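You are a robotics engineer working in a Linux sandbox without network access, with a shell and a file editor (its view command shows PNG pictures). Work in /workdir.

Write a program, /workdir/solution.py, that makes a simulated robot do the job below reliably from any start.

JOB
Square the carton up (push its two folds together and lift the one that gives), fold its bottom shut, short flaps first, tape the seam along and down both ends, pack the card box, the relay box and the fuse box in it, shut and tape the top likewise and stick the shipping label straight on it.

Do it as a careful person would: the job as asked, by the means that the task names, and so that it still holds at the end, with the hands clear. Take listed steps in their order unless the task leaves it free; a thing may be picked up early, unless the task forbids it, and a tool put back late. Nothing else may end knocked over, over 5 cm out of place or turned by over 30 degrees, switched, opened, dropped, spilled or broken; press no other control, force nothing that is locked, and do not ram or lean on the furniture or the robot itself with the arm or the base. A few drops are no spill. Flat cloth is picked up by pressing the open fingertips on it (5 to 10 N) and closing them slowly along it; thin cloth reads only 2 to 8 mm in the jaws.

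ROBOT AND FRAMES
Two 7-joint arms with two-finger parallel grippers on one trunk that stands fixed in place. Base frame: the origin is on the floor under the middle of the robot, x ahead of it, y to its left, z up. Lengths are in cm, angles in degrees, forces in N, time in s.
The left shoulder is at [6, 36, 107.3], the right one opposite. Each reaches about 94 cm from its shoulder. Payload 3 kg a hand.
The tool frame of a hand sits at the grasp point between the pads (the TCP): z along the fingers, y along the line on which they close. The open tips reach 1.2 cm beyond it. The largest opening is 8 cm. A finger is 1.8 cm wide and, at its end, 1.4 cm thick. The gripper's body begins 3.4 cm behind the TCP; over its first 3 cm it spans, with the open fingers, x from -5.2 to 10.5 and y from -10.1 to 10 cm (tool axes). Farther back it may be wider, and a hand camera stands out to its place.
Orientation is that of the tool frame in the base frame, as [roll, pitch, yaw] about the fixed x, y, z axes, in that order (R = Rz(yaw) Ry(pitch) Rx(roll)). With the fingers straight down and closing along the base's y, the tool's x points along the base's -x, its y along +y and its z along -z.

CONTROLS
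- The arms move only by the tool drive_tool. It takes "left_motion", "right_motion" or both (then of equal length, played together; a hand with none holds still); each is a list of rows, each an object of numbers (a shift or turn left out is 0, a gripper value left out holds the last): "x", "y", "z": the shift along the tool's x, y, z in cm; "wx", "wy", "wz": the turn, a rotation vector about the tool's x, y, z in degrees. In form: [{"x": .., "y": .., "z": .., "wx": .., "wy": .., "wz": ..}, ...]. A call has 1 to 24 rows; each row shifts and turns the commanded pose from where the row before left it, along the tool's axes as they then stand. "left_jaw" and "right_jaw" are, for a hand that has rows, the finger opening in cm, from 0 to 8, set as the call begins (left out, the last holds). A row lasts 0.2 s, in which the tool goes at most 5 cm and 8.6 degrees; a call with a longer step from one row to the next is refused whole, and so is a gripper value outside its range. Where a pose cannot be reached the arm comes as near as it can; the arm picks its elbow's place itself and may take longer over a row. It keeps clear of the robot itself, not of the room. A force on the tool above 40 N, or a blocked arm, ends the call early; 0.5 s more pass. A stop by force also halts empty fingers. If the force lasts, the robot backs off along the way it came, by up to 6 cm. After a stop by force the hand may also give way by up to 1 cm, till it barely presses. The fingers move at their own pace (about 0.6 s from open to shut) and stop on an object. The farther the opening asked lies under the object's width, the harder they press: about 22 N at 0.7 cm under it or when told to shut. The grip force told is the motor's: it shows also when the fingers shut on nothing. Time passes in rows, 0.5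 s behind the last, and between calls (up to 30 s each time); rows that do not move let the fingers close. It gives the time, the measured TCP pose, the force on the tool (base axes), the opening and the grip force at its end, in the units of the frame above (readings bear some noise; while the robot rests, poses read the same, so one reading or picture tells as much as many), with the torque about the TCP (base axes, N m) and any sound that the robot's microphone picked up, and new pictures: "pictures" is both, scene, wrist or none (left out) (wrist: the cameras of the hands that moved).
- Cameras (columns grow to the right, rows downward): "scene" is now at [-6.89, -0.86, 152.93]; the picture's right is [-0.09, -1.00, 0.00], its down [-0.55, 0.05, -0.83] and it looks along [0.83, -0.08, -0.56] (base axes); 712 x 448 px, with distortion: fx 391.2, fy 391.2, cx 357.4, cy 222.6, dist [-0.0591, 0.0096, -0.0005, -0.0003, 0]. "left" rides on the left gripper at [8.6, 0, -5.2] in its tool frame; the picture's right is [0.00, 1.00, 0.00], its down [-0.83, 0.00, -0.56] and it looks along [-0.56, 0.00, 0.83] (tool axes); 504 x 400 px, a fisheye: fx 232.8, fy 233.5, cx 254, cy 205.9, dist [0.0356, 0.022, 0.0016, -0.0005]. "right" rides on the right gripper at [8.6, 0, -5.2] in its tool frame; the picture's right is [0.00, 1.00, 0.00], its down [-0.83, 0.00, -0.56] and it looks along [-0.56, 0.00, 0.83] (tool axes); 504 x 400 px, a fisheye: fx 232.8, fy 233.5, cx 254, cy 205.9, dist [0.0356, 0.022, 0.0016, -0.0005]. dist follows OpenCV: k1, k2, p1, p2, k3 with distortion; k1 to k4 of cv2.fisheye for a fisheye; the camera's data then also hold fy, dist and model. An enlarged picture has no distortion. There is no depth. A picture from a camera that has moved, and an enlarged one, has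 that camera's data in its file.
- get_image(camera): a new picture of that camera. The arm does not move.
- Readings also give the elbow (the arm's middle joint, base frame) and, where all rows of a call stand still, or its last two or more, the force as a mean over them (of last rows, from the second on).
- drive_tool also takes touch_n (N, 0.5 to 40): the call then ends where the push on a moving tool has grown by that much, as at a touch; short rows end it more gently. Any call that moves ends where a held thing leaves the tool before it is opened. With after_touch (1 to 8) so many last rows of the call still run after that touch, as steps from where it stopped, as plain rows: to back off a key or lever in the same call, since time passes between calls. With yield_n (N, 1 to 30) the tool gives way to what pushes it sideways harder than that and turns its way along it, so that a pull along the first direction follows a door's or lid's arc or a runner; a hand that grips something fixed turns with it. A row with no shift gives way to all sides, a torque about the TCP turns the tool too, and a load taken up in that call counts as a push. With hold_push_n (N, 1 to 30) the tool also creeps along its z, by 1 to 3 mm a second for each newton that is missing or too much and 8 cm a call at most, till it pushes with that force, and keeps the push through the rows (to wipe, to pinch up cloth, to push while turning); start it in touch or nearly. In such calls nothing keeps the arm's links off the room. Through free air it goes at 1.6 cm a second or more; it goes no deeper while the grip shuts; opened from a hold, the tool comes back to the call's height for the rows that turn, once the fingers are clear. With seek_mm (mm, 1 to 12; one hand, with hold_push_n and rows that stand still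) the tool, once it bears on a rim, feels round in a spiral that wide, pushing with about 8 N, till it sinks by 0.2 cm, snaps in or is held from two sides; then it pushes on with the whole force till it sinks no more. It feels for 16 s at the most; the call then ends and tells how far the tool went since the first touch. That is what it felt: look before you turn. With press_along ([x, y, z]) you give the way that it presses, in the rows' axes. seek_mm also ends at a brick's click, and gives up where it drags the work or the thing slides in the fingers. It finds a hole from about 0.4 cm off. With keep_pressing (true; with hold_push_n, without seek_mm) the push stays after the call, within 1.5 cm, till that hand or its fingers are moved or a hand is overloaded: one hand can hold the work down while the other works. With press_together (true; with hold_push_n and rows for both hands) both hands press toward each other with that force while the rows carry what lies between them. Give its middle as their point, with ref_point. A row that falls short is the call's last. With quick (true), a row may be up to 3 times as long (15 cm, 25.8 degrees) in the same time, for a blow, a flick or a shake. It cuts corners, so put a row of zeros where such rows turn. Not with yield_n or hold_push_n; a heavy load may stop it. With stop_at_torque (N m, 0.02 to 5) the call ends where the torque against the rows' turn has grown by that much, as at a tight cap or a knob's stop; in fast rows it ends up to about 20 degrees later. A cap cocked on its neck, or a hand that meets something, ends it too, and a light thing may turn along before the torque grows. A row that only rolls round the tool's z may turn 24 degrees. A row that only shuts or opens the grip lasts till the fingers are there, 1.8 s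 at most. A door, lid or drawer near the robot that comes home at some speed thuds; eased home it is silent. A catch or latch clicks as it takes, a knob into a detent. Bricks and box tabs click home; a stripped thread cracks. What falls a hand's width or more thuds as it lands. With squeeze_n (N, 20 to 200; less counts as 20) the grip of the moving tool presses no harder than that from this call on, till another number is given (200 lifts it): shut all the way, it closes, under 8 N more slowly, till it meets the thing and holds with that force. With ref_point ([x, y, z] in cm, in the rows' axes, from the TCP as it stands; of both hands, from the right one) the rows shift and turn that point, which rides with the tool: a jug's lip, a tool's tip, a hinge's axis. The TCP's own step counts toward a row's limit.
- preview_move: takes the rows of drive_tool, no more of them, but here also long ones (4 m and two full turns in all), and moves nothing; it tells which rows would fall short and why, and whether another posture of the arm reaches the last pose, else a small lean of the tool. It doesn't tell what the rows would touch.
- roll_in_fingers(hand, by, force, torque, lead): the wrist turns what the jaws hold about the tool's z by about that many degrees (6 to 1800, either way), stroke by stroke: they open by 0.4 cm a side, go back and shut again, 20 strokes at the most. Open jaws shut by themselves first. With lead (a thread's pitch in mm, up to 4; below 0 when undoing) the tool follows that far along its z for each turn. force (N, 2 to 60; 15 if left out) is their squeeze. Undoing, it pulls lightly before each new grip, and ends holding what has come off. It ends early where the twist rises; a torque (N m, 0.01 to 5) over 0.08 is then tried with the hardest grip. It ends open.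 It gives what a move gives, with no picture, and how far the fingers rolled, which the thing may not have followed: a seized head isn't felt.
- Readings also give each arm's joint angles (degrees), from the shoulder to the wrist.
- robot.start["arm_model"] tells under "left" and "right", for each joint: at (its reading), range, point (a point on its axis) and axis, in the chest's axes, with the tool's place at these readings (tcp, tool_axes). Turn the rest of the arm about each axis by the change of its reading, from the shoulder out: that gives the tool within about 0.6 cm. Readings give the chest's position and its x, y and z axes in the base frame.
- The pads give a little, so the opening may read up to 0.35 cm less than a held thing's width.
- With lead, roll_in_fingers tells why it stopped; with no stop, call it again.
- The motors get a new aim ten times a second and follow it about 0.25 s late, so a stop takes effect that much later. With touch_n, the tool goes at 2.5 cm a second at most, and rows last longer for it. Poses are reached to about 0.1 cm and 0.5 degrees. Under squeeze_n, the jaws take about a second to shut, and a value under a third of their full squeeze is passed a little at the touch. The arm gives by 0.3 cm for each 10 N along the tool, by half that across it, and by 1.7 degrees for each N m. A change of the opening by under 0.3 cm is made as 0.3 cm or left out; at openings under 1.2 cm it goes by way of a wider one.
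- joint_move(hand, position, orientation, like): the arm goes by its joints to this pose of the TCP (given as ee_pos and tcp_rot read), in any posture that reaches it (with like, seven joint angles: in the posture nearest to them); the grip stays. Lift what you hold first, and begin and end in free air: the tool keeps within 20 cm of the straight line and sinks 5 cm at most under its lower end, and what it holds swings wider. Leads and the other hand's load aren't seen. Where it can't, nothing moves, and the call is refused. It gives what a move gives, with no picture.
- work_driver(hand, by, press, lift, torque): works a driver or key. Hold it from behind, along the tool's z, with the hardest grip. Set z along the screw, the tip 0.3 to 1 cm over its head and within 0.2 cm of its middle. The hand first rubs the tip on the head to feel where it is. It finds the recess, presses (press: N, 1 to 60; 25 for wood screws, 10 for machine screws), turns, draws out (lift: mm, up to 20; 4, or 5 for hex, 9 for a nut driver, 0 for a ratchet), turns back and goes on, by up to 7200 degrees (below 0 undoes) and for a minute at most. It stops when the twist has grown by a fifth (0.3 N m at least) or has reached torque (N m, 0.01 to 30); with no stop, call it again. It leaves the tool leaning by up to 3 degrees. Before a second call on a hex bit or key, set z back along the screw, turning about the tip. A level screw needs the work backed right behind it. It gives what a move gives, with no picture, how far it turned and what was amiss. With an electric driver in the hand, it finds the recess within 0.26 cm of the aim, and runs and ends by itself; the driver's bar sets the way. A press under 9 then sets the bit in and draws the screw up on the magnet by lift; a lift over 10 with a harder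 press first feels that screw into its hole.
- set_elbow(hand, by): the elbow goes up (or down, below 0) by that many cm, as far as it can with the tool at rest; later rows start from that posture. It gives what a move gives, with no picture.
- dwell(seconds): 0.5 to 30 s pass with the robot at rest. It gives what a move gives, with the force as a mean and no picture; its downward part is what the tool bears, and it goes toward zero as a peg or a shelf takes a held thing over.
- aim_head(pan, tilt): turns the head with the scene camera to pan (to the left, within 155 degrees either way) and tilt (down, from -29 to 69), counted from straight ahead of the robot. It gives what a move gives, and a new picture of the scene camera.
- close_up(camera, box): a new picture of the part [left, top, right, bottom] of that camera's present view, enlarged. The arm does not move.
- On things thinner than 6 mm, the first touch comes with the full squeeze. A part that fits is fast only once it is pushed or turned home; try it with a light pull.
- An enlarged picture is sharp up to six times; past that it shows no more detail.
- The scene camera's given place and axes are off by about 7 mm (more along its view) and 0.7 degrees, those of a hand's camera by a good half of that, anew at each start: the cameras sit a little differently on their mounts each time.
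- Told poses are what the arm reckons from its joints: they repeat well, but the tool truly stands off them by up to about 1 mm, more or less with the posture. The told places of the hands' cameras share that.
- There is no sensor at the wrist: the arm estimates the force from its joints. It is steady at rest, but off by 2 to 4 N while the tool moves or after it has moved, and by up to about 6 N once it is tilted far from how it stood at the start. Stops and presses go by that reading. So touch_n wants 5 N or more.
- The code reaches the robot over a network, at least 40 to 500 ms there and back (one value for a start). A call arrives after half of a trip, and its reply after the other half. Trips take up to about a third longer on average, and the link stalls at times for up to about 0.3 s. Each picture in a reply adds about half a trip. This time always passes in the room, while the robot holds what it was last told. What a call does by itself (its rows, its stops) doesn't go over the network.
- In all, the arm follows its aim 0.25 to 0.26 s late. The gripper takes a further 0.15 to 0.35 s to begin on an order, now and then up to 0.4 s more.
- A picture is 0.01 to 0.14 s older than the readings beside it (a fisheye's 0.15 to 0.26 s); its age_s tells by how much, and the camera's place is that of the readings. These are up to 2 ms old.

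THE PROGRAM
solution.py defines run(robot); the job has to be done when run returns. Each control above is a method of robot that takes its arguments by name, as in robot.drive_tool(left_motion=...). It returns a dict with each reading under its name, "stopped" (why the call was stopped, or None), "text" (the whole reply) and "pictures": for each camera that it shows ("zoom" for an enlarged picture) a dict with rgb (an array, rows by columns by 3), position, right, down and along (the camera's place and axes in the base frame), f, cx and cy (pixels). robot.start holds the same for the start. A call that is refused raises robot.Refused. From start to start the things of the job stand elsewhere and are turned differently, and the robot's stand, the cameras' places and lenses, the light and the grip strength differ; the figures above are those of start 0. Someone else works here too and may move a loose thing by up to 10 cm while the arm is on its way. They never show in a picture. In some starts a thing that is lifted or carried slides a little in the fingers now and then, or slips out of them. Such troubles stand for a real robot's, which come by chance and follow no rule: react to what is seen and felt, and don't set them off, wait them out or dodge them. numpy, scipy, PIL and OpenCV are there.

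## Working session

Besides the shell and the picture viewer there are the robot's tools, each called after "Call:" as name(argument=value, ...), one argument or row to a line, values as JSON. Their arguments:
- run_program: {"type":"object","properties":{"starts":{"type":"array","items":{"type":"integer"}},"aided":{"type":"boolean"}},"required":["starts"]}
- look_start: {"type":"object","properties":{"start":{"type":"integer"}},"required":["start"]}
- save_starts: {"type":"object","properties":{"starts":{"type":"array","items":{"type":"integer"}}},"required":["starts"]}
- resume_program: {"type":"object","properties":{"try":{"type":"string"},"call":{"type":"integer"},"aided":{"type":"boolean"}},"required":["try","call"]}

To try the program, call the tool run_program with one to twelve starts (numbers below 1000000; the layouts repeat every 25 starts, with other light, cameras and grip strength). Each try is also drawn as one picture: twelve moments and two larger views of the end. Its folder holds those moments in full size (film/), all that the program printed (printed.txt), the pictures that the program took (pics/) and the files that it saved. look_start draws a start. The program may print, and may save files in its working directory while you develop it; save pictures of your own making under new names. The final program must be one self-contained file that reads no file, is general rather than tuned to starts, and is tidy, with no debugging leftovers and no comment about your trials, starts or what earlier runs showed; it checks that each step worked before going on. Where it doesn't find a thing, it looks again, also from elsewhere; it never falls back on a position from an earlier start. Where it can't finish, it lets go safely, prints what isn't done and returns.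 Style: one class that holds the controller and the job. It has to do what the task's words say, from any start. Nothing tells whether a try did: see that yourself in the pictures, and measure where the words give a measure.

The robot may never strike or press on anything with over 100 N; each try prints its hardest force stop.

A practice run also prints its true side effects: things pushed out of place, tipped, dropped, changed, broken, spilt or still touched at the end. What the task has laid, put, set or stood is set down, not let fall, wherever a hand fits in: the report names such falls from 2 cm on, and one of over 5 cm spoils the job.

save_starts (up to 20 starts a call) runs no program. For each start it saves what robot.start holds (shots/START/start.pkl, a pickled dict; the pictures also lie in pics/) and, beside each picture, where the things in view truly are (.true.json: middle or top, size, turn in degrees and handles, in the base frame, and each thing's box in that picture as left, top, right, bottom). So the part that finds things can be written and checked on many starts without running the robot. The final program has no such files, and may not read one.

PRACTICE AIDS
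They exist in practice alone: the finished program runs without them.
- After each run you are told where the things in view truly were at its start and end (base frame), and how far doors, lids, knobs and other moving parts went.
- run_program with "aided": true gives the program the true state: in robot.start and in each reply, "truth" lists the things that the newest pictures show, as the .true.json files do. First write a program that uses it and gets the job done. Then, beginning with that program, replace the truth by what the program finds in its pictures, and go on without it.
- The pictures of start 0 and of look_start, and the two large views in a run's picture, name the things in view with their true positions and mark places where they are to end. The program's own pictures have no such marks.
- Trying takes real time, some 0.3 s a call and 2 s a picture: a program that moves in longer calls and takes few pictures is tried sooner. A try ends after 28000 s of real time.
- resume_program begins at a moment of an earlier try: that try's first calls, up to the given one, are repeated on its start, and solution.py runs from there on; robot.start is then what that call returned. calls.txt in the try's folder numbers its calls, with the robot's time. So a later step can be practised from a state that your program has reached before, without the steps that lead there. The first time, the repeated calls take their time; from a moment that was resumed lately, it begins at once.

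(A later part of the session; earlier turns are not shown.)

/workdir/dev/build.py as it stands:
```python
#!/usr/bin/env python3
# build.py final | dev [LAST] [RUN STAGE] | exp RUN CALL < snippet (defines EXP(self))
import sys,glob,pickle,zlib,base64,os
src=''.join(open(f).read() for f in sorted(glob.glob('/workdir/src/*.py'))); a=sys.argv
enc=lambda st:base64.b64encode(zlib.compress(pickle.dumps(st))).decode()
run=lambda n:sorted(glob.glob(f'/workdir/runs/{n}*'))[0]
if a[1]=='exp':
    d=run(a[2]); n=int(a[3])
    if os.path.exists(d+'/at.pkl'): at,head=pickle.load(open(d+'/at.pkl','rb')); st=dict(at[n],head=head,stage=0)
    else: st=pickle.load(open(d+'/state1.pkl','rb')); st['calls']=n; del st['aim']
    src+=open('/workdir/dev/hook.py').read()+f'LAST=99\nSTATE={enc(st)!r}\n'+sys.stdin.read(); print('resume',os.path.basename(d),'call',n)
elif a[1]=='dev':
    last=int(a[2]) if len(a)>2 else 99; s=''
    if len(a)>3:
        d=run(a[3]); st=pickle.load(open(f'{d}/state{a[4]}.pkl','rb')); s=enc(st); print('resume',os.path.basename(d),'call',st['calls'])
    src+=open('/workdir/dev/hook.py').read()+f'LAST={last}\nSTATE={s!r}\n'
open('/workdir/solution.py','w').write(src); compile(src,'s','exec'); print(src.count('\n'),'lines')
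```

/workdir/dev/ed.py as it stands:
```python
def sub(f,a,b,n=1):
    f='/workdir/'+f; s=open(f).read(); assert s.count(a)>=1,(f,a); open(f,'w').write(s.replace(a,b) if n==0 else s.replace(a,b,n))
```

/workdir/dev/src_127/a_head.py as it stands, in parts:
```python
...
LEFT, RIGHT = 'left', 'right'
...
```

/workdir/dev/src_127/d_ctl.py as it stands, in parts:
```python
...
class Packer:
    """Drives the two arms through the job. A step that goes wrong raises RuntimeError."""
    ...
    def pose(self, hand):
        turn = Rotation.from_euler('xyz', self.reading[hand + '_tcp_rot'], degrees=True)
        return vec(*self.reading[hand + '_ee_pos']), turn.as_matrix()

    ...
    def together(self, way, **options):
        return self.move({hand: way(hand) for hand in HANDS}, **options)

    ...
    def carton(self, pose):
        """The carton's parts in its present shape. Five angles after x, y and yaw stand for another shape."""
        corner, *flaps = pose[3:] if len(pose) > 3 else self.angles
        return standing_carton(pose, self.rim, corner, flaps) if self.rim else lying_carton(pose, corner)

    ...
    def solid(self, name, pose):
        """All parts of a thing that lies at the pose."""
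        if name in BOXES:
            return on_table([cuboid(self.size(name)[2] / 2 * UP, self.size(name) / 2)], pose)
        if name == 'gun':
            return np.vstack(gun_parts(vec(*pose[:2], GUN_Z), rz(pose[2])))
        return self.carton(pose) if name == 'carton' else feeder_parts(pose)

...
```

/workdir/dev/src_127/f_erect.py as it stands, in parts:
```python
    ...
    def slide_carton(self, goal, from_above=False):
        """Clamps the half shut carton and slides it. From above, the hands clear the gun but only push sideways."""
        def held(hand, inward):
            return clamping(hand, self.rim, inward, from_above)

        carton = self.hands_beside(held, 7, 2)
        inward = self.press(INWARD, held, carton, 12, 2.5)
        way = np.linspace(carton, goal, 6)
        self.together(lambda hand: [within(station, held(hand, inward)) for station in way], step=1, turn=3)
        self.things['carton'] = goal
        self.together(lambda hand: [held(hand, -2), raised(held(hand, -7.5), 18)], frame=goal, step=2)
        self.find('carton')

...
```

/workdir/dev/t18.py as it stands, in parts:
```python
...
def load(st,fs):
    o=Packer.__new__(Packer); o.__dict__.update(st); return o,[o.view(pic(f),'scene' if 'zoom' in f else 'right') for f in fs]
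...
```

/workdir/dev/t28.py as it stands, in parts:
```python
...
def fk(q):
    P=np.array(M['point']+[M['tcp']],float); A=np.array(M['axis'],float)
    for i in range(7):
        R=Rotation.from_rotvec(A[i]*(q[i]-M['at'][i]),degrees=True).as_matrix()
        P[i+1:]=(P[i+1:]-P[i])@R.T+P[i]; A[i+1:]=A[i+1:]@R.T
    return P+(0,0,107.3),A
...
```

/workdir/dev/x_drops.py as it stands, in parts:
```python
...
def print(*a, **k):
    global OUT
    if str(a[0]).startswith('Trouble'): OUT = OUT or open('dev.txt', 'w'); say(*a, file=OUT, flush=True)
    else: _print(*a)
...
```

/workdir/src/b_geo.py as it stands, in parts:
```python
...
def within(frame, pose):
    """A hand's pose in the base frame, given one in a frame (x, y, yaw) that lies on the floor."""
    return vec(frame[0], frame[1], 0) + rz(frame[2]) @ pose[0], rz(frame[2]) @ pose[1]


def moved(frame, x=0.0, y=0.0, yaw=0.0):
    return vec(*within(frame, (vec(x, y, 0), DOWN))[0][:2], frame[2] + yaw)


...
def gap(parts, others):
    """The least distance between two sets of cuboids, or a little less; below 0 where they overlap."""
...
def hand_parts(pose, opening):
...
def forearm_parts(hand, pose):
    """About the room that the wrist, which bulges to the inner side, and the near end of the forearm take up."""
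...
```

```bash
cd /workdir && for s in 13 9 111; do echo "-- $s"; grep -E "fit carton s|slide|^DROP|^== (5|6|12)" runs/128_start$s/dev.txt | awk '/^== 5/{f=1} f' | sed -E 's/err.*//; s/ +/ /g' | cut -c1-46 | uniq | awk '{print}' | head -34; done; grep -B1 -h "leant" runs/128_*/log.txt | cut -c1-200; grep -hE "^Trouble|  #" runs/128_*/dev.txt | grep -v "test drop" | cut -c1-170
```

```text
-- 13
== 5 fold the long bottom flaps: call 200 t 34
 fit carton s [ 67.5 -20.2 -6.5 89.3 45.7 90.2
DROP out row 10 of 24 call 218
 fit carton s [ 66.6 -20.5 -11. 88.1 49.8 90.2
 fit carton s [ 66.6 -20.5 -11.3 88.3 50.3 90.
 fit carton s [ 66.6 -20.5 -11.3 88.4 50.3 90.
 slide [ 68. -20. -6.] False
 fit carton s [ 67.5 -19.9 -6.5 89.7 49.9 90.1
DROP side row 5 of 7 call 297
 fit carton s [ 66.8 -20. -10.4 89.2 50.4 90. 
 slide [62. -2. 14.] False
 fit carton s [62.2 -2.1 13.9 90.3 51.2 90. 51
 fit carton s [62.2 -2.1 13.9 90.3 51.3 90. 51
 slide [ 68. -20. -6.] False
 fit carton s [ 67.4 -19.8 -6.6 87.6 50.3 90.2
 fit carton s [ 67.6 -19.6 -5.3 88. 90.2 90.7 
== 6 tape the bottom: call 467 t 822 real 527 
 fit carton s [ 67.6 -20. -6.7 92.4 1.6 1.8 5.
 fit carton s [ 67.5 -19.8 -6.1 92.2 -44.3 1.6
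 fit carton s [ 67.5 -19.7 -5.7 92.2 -44.2 1.6
 fit carton s [ 67.9 -19.8 -5.7 92.2 -44. 65.6
 fit carton s [ 68.4 -19.9 -5.3 92.3 43.5 90.5
 fit carton s [ 68.4 -19.9 -5.3 92.3 43.4 90.5
DROP out row 11 of 24 call 644
 fit carton s [ 68.4 -19.8 -5.4 92.3 49.8 90.4
 fit carton s [ 68.4 -19.9 -5.4 92.3 49.8 90.4
DROP side row 4 of 7 call 702
 fit carton s [ 68.3 -19.9 -5.7 92.3 50.6 90.4
 fit carton s [ 68.3 -19.9 -5.7 92.3 50.5 90.4
 fit carton s [ 68.3 -19.8 -5.7 92.3 50.5 90.4
 fit carton s [ 68.3 -19.9 -5.7 92.3 50.5 90.4
 fit carton s [ 68.4 -19.9 -5.7 92.4 90.1 90.5
== 12 tape the top: call 817 t 1467 real 483 b
-- 9
== 5 fold the long bottom flaps: call 208 t 36
 fit carton s [ 67.1 -20.1 -6.2 91.1 47.5 90.2
DROP out row 7 of 24 call 226
 fit carton s [ 66.1 -20.4 -11.4 89.7 49.8 90.
 fit carton s [ 66.1 -20.5 -11.6 90. 50.4 90.3
 slide [ 68. -20. -7.] False
 fit carton s [ 67.7 -19.9 -6.8 90.8 50.9 90.1
DROP side row 4 of 7 call 282
 fit carton s [ 66.6 -20.4 -12. 89.4 50.2 90. 
 slide [62. -7. 14.] False
 fit carton s [62.4 -7.2 13.7 89.9 50.7 90. 51
 fit carton s [62.4 -7.2 13.7 89.9 50.6 90. 51
 fit carton s [62.4 -7.2 13.8 89.8 50.5 90. 52
 slide [ 68. -20. -7.] False
 fit carton s [ 67.6 -19.6 -6.4 88.2 49.7 90.3
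 fit carton s [ 67.8 -19.4 -4.9 87.9 89.9 90.5
== 6 tape the bottom: call 451 t 818 real 518 
 fit carton s [ 67.8 -20. -8.4 92. 0.4 1.6 1.4
 fit carton s [ 67.8 -19.9 -8.3 92. -45.2 1.3 
 fit carton s [ 67.7 -19.9 -8. 92. -45.1 1.3 -
 fit carton s [ 68.1 -20. -7.8 91.9 -45.1 65.4
 fit carton s [ 68.2 -20. -7.8 92. 43.5 90.4 5
 fit carton s [ 68.2 -20. -7.8 92.1 43.5 90.4 
DROP out row 10 of 24 call 644
 fit carton s [ 68.2 -20. -7.8 92. 49.5 90.4 5
 fit carton s [ 68.2 -20. -7.8 92. 49.5 90.3 5
DROP side row 5 of 7 call 703
 fit carton s [ 68.1 -20. -8.3 92.1 50.1 90.3 
 fit carton s [ 68.1 -20. -8.2 92. 49.7 90.4 5
 fit carton s [ 68.1 -20. -8.2 92. 49.7 90.3 5
 fit carton s [ 68.2 -20. -8.1 92.2 90.1 90.4 
== 12 tape the top: call 797 t 1490 real 479 b
-- 111
== 5 fold the long bottom flaps: call 194 t 32
 fit carton s [ 67.2 -20.2 -6.1 92.8 47.2 90.3
DROP out row 7 of 24 call 212
 fit carton s [ 66.7 -20.3 -9.4 90.3 51. 90.3 
 fit carton s [ 66.7 -20.3 -9.4 90.3 51.1 90.3
 fit carton s [ 66.7 -20.3 -9.4 90.3 51. 90.3 
 slide [ 68. -20. -7.] False
 fit carton s [ 67.7 -20.1 -6.4 91.8 54.9 90.2
DROP side row 2 of 7 call 290
 fit carton s [ 67. -20.4 -10.8 89.4 46.5 90.2
 slide [62. -7. 14.] False
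 fit carton s [62.4 -7.2 13.8 88.5 50.7 90.2 5
 fit carton s [62.4 -7.2 13.9 88.5 50.5 90.2 5
 slide [ 68. -20. -7.] False
 fit carton s [ 67.8 -19.9 -6.6 88.1 52.2 90.2
 fit carton s [ 68.4 -19.8 -4.5 88. 90.1 90.4 
== 6 tape the bottom: call 483 t 841 real 591 
 fit carton s [ 67.8 -20.3 -8. 92.6 2.2 2.1 0.
 fit carton s [ 67.6 -20.4 -7.5 92.4 -44.1 1.4
 fit carton s [ 67.6 -20.2 -6.4 92.3 -43.8 1.5
 fit carton s [ 68. -20.3 -6.5 92.4 -43.3 65.4
 fit carton s [ 68.1 -20.3 -6.6 92.6 43.8 90.5
 fit carton s [ 68.1 -20.3 -6.6 92.6 43.7 90.5
DROP out row 17 of 24 call 688
 fit carton s [ 68.1 -20.3 -6.6 92.6 51. 90.4 
 fit carton s [ 68.1 -20.3 -6.6 92.6 50.9 90.4
 fit carton s [ 68.1 -20.3 -6.6 92.6 50.8 90.4
 fit carton s [ 68.1 -20.3 -6.6 92.6 50.9 90.4
DROP side row 2 of 7 call 769
 fit carton s [ 68.1 -20.3 -6.8 92.6 51.4 90.4
 fit carton s [ 68.1 -20.3 -6.7 92.5 50.9 90.4
 fit carton s [ 68.4 -20.3 -6.5 92.7 90.7 90.6
== 12 tape the top: call 866 t 1540 real 510 b
572 d _drop_call:1918<grip:685<clasp:689 r [71.6 10.1 76.7] F[-0. -0.  1.] M[-0.04, -0.01, -0.03] w4.13 q[  20   67   22   67  -26   34 -179]
      > the right wrist leant on something, up to 12 N
573 d _drop_call:1918<pack:1566<pack_boxes:1601 r [ 68.7  -7.4 102.5] F[-1. -0.  1.] M[-0.01, -0.21, 0.0] w4.13 q[  21   27    8   89  -20   65 -106]
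      > the right wrist leant on something, up to 12 N
  #125 _drop_call:1918<square_up:1139 stopped in row 10 (right hand): the force on the tool changed by as much as was asked; the commanded pose now 
  #247 _drop_call:1918<drag_gun:1367 stopped in row 3 (right hand): the force on the tool changed by as much as was asked; the commanded pose now l
  #359 _drop_call:1918<grip:685 stopped in row 2 (right hand): the force on the tool passed its limit at 40 N (the readings are from after the
Trouble: stopped in row 2 (right hand): the force on the tool passed its limit at 40 N (the readings are from after the stop); the commanded pose is now the measured one
  #383 _drop_call:1918<drag_gun:1367 stopped in row 3 (right hand): the force on the tool changed by as much as was asked; the commanded pose now l
  #582 _drop_call:1918<carry:1042 stopped in row 2 (left hand): the force on the tool changed by as much as was asked; the commanded pose now li
  #712 _drop_call:1918<drag_gun:1367 stopped in row 3 (right hand): the force on the tool changed by as much as was asked; the commanded pose now l
  #733 _drop_call:1918<drag_gun:1367 stopped in row 3 (right hand): the force on the tool changed by as much as was asked; the commanded pose now l
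  #813 _drop_call:1918<drag_gun:1367 stopped in row 3 (right hand): the force on the tool changed by as much as was asked; the commanded pose now l
  #114 _drop_call:1918<square_up:1139 stopped in row 10 (right hand): the force on the tool changed by as much as was asked; the commanded pose now 
  #368 _drop_call:1918<drag_gun:1367 stopped in row 3 (right hand): the force on the tool changed by as much as was asked; the commanded pose now l
  #534 _drop_call:1918<carry:1042 stopped in row 2 (left hand): the force on the tool changed by as much as was asked; the commanded pose now li
  #604 _drop_call:1918<pack:1566 stopped in row 5 (right hand): the held thing left the tool; the commanded pose is now the measured one
Trouble: stopped in row 5 (right hand): the held thing left the tool; the commanded pose is now the measured one
  #713 _drop_call:1918<drag_gun:1367 stopped in row 3 (right hand): the force on the tool changed by as much as was asked; the commanded pose now l
  #36 _drop_call:1918<carry:1041 stopped in row 4 (left hand): the held thing left the tool; the commanded pose is now the measured one
Trouble: stopped in row 4 (left hand): the held thing left the tool; the commanded pose is now the measured one
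  #119 _drop_call:1918<square_up:1139 stopped in row 10 (right hand): the force on the tool changed by as much as was asked; the commanded pose now 
  #376 _drop_call:1918<drag_gun:1367 stopped in row 3 (right hand): the force on the tool changed by as much as was asked; the commanded pose now l
  #667 _drop_call:1918<drag_gun:1367 stopped in row 3 (right hand): the force on the tool changed by as much as was asked; the commanded pose now l
  #727 _drop_call:1918<drag_gun:1367 stopped in row 3 (right hand): the force on the tool changed by as much as was asked; the commanded pose now l
  #37 _drop_call:1918<carry:1042 stopped in row 2 (left hand): the force on the tool changed by as much as was asked; the commanded pose now li
  #102 _drop_call:1918<square_up:1139 stopped in row 10 (right hand): the force on the tool changed by as much as was asked; the commanded pose now 
  #224 _drop_call:1918<drag_gun:1367 stopped in row 3 (right hand): the force on the tool changed by as much as was asked; the commanded pose now l
  #333 _drop_call:1918<drag_gun:1366 stopped in row 8 (right hand): the held thing left the tool; the commanded pose is now the measured one
Trouble: stopped in row 8 (right hand): the held thing left the tool; the commanded pose is now the measured one
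  #356 _drop_call:1918<drag_gun:1367 stopped in row 3 (right hand): the force on the tool changed by as much as was asked; the commanded pose now l
  #520 _drop_call:1918<carry:1042 stopped in row 2 (left hand): the force on the tool changed by as much as was asked; the commanded pose now li
  #551 _drop_call:1918<carry:1042 stopped in row 2 (left hand): the force on the tool changed by as much as was asked; the commanded pose now li
  #759 _drop_call:1918<drag_gun:1367 stopped in row 3 (right hand): the force on the tool changed by as much as was asked; the commanded pose now l
  #37 _drop_call:1918<carry:1042 stopped in row 2 (left hand): the force on the tool changed by as much as was asked; the commanded pose now li
  #50 _drop_call:1918<carry:1042 stopped in row 2 (left hand): the force on the tool changed by as much as was asked; the commanded pose now li
  #106 _drop_call:1918<square_up:1139 stopped in row 10 (right hand): the force on the tool changed by as much as was asked; the commanded pose now 
  #358 _drop_call:1918<drag_gun:1367 stopped in row 3 (right hand): the force on the tool changed by as much as was asked; the commanded pose now l
  #380 _drop_call:1918<drag_gun:1367 stopped in row 3 (right hand): the force on the tool changed by as much as was asked; the commanded pose now l
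  #573 _drop_call:1918<carry:1042 stopped in row 2 (left hand): the force on the tool changed by as much as was asked; the commanded pose now li
  #601 _drop_call:1918<carry:1042 stopped in row 2 (left hand): the force on the tool changed by as much as was asked; the commanded pose now li
  #710 _drop_call:1918<drag_gun:1367 stopped in row 3 (right hand): the force on the tool changed by as much as was asked; the commanded pose now l
  #791 _drop_call:1918<drag_gun:1367 stopped in row 3 (right hand): the force on the tool changed by as much as was asked; the commanded pose now l
  #69 _drop_call:1918<carry:1042 stopped in row 1 (right hand): the force on the tool changed by as much as was asked; the commanded pose now l
  #126 _drop_call:1918<square_up:1139 stopped in row 10 (right hand): the force on the tool changed by as much as was asked; the commanded pose now 
  #360 _drop_call:1918<drag_gun:1367 stopped in row 3 (right hand): the force on the tool changed by as much as was asked; the commanded pose now l
  #572 _drop_call:1918<grip:685 ['the right wrist leant on something, up to 12 N']
  #573 _drop_call:1918<pack:1566 ['the right wrist leant on something, up to 12 N']
  #668 _drop_call:1918<drag_gun:1367 stopped in row 3 (right hand): the force on the tool changed by as much as was asked; the commanded pose now l
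  #728 _drop_call:1918<drag_gun:1367 stopped in row 3 (right hand): the force on the tool changed by as much as was asked; the commanded pose now l
```

```bash
cd /workdir && cat > /tmp/e.py <<'E'
exec(open('/workdir/dev/ed.py').read())
sub('src/f_erect.py',"""        way = np.linspace(carton, goal, 6)
        self.together(lambda hand: [within(station, held""","""        # The end walls lag in a turn, so it goes a little too far and comes back.
        way = [*np.linspace(carton, moved(goal, yaw=np.clip(goal[2] - carton[2], -2.2, 2.2)), 6), goal]
        self.together(lambda hand: [within(station, held""")
E
python3 /tmp/e.py; grep -l "wrist leant" runs/1[0-2][0-9]_*/log.txt; cat > /tmp/t.py <<'E'
exec(open('/workdir/dev/t28.py').read().split("for d in sorted")[0])
at,_=pickle.load(open('/workdir/runs/128_start9/at.pkl','rb')); s=at[572]; P=Packer.__new__(Packer); P.__dict__.update(s)
print(P.things); pose=s['aim'][RIGHT]; print(pose[0],pose[1].round(2))
J,A=fk([20,67,22,67,-26,34,-179]); print(J)
for n in P.things:
    print(n,[round(gap(p[None],P.solid(n,P.things[n])),1) for p in hand_parts(pose,4)], gap(forearm_parts(RIGHT,pose),P.solid(n,P.things[n])))
E
python3 /tmp/t.py; grep -E "^(569|570|571|572|573) " runs/128_start9/log.txt | cut -c1-200
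```

```text
runs/111_start59/log.txt
runs/121_start4/log.txt
runs/122_start4/log.txt
runs/128_start9/log.txt
{'carton': array([ 67.8, -19.9,  -8.3]), 'label': array([86.9, -4. ,  0. ]), 'gun': array([ 67. , -64.6, -35.1]), 'fuse box': array([71.6,  9.9, 45.3])}
[71.6  9.9 76.5] [[ 0.7  0.7  0.2]
 [ 0.7 -0.7  0.2]
 [ 0.3  0.  -1. ]]
[[  6.  -36.  107.3]
 [  6.  -36.  107.3]
 [ 33.3 -26.  119.6]
 [ 35.1 -22.1 112.6]
 [ 61.5   0.3  94. ]
 [ 61.5   0.3  94. ]
 [ 69.4   8.6  86.3]
 [ 71.3  10.7  76.7]]
carton [np.float64(5.8), np.float64(10.9), np.float64(17.1), np.float64(5.9), np.float64(5.0), np.float64(17.7), np.float64(15.3), np.float64(20.0), np.float64(17.9)] -0.6209891882644509
label [np.float64(3.9), np.float64(12.4), np.float64(12.9), np.float64(9.8), np.float64(7.8), np.float64(10.6), np.float64(9.8), np.float64(16.0), np.float64(16.0)] 17.341601131125262
gun [np.float64(47.6), np.float64(49.7), np.float64(58.4), np.float64(49.4), np.float64(48.9), np.float64(54.6), np.float64(53.7), np.float64(56.4), np.float64(55.6)] 39.560494839330964
fuse box [np.float64(2.2), np.float64(2.9), np.float64(6.3), np.float64(9.5), np.float64(9.9), np.float64(-0.1), np.float64(0.6), np.float64(-0.1), np.float64(0.6)] 12.517311447782324
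571 d _drop_call:1918<take:1029<pack:1561 r [71.5 10.  76.6] F[-2. -0.  0.] M[0.09, -0.21, -0.01] w7.99 q[  20   67   21   67  -26   35 -179]
572 d _drop_call:1918<grip:685<clasp:689 r [71.6 10.1 76.7] F[-0. -0.  1.] M[-0.04, -0.01, -0.03] w4.13 q[  20   67   22   67  -26   34 -179]
573 d _drop_call:1918<pack:1566<pack_boxes:1601 r [ 68.7  -7.4 102.5] F[-1. -0.  1.] M[-0.01, -0.21, 0.0] w4.13 q[  21   27    8   89  -20   65 -106]
```

```bash
cd /workdir && rm -rf dev/src_129 && cp -r src dev/src_129 && python3 dev/build.py final && awk 'length>120{print FILENAME": "FNR}' solution.py; python3 - <<'E'
import ast,re
s=open('/workdir/solution.py').read(); t=ast.parse(s)
names=[n.name for n in ast.walk(t) if isinstance(n,ast.FunctionDef)]+[x.id for n in t.body if isinstance(n,ast.Assign) for x in ast.walk(n.targets[0]) if isinstance(x,ast.Name)]
print([n for n in set(names) if len(re.findall(r'\b'+n+r'\b',s))<2])
E
```

```text
1766 lines
['__init__', 'run']
```

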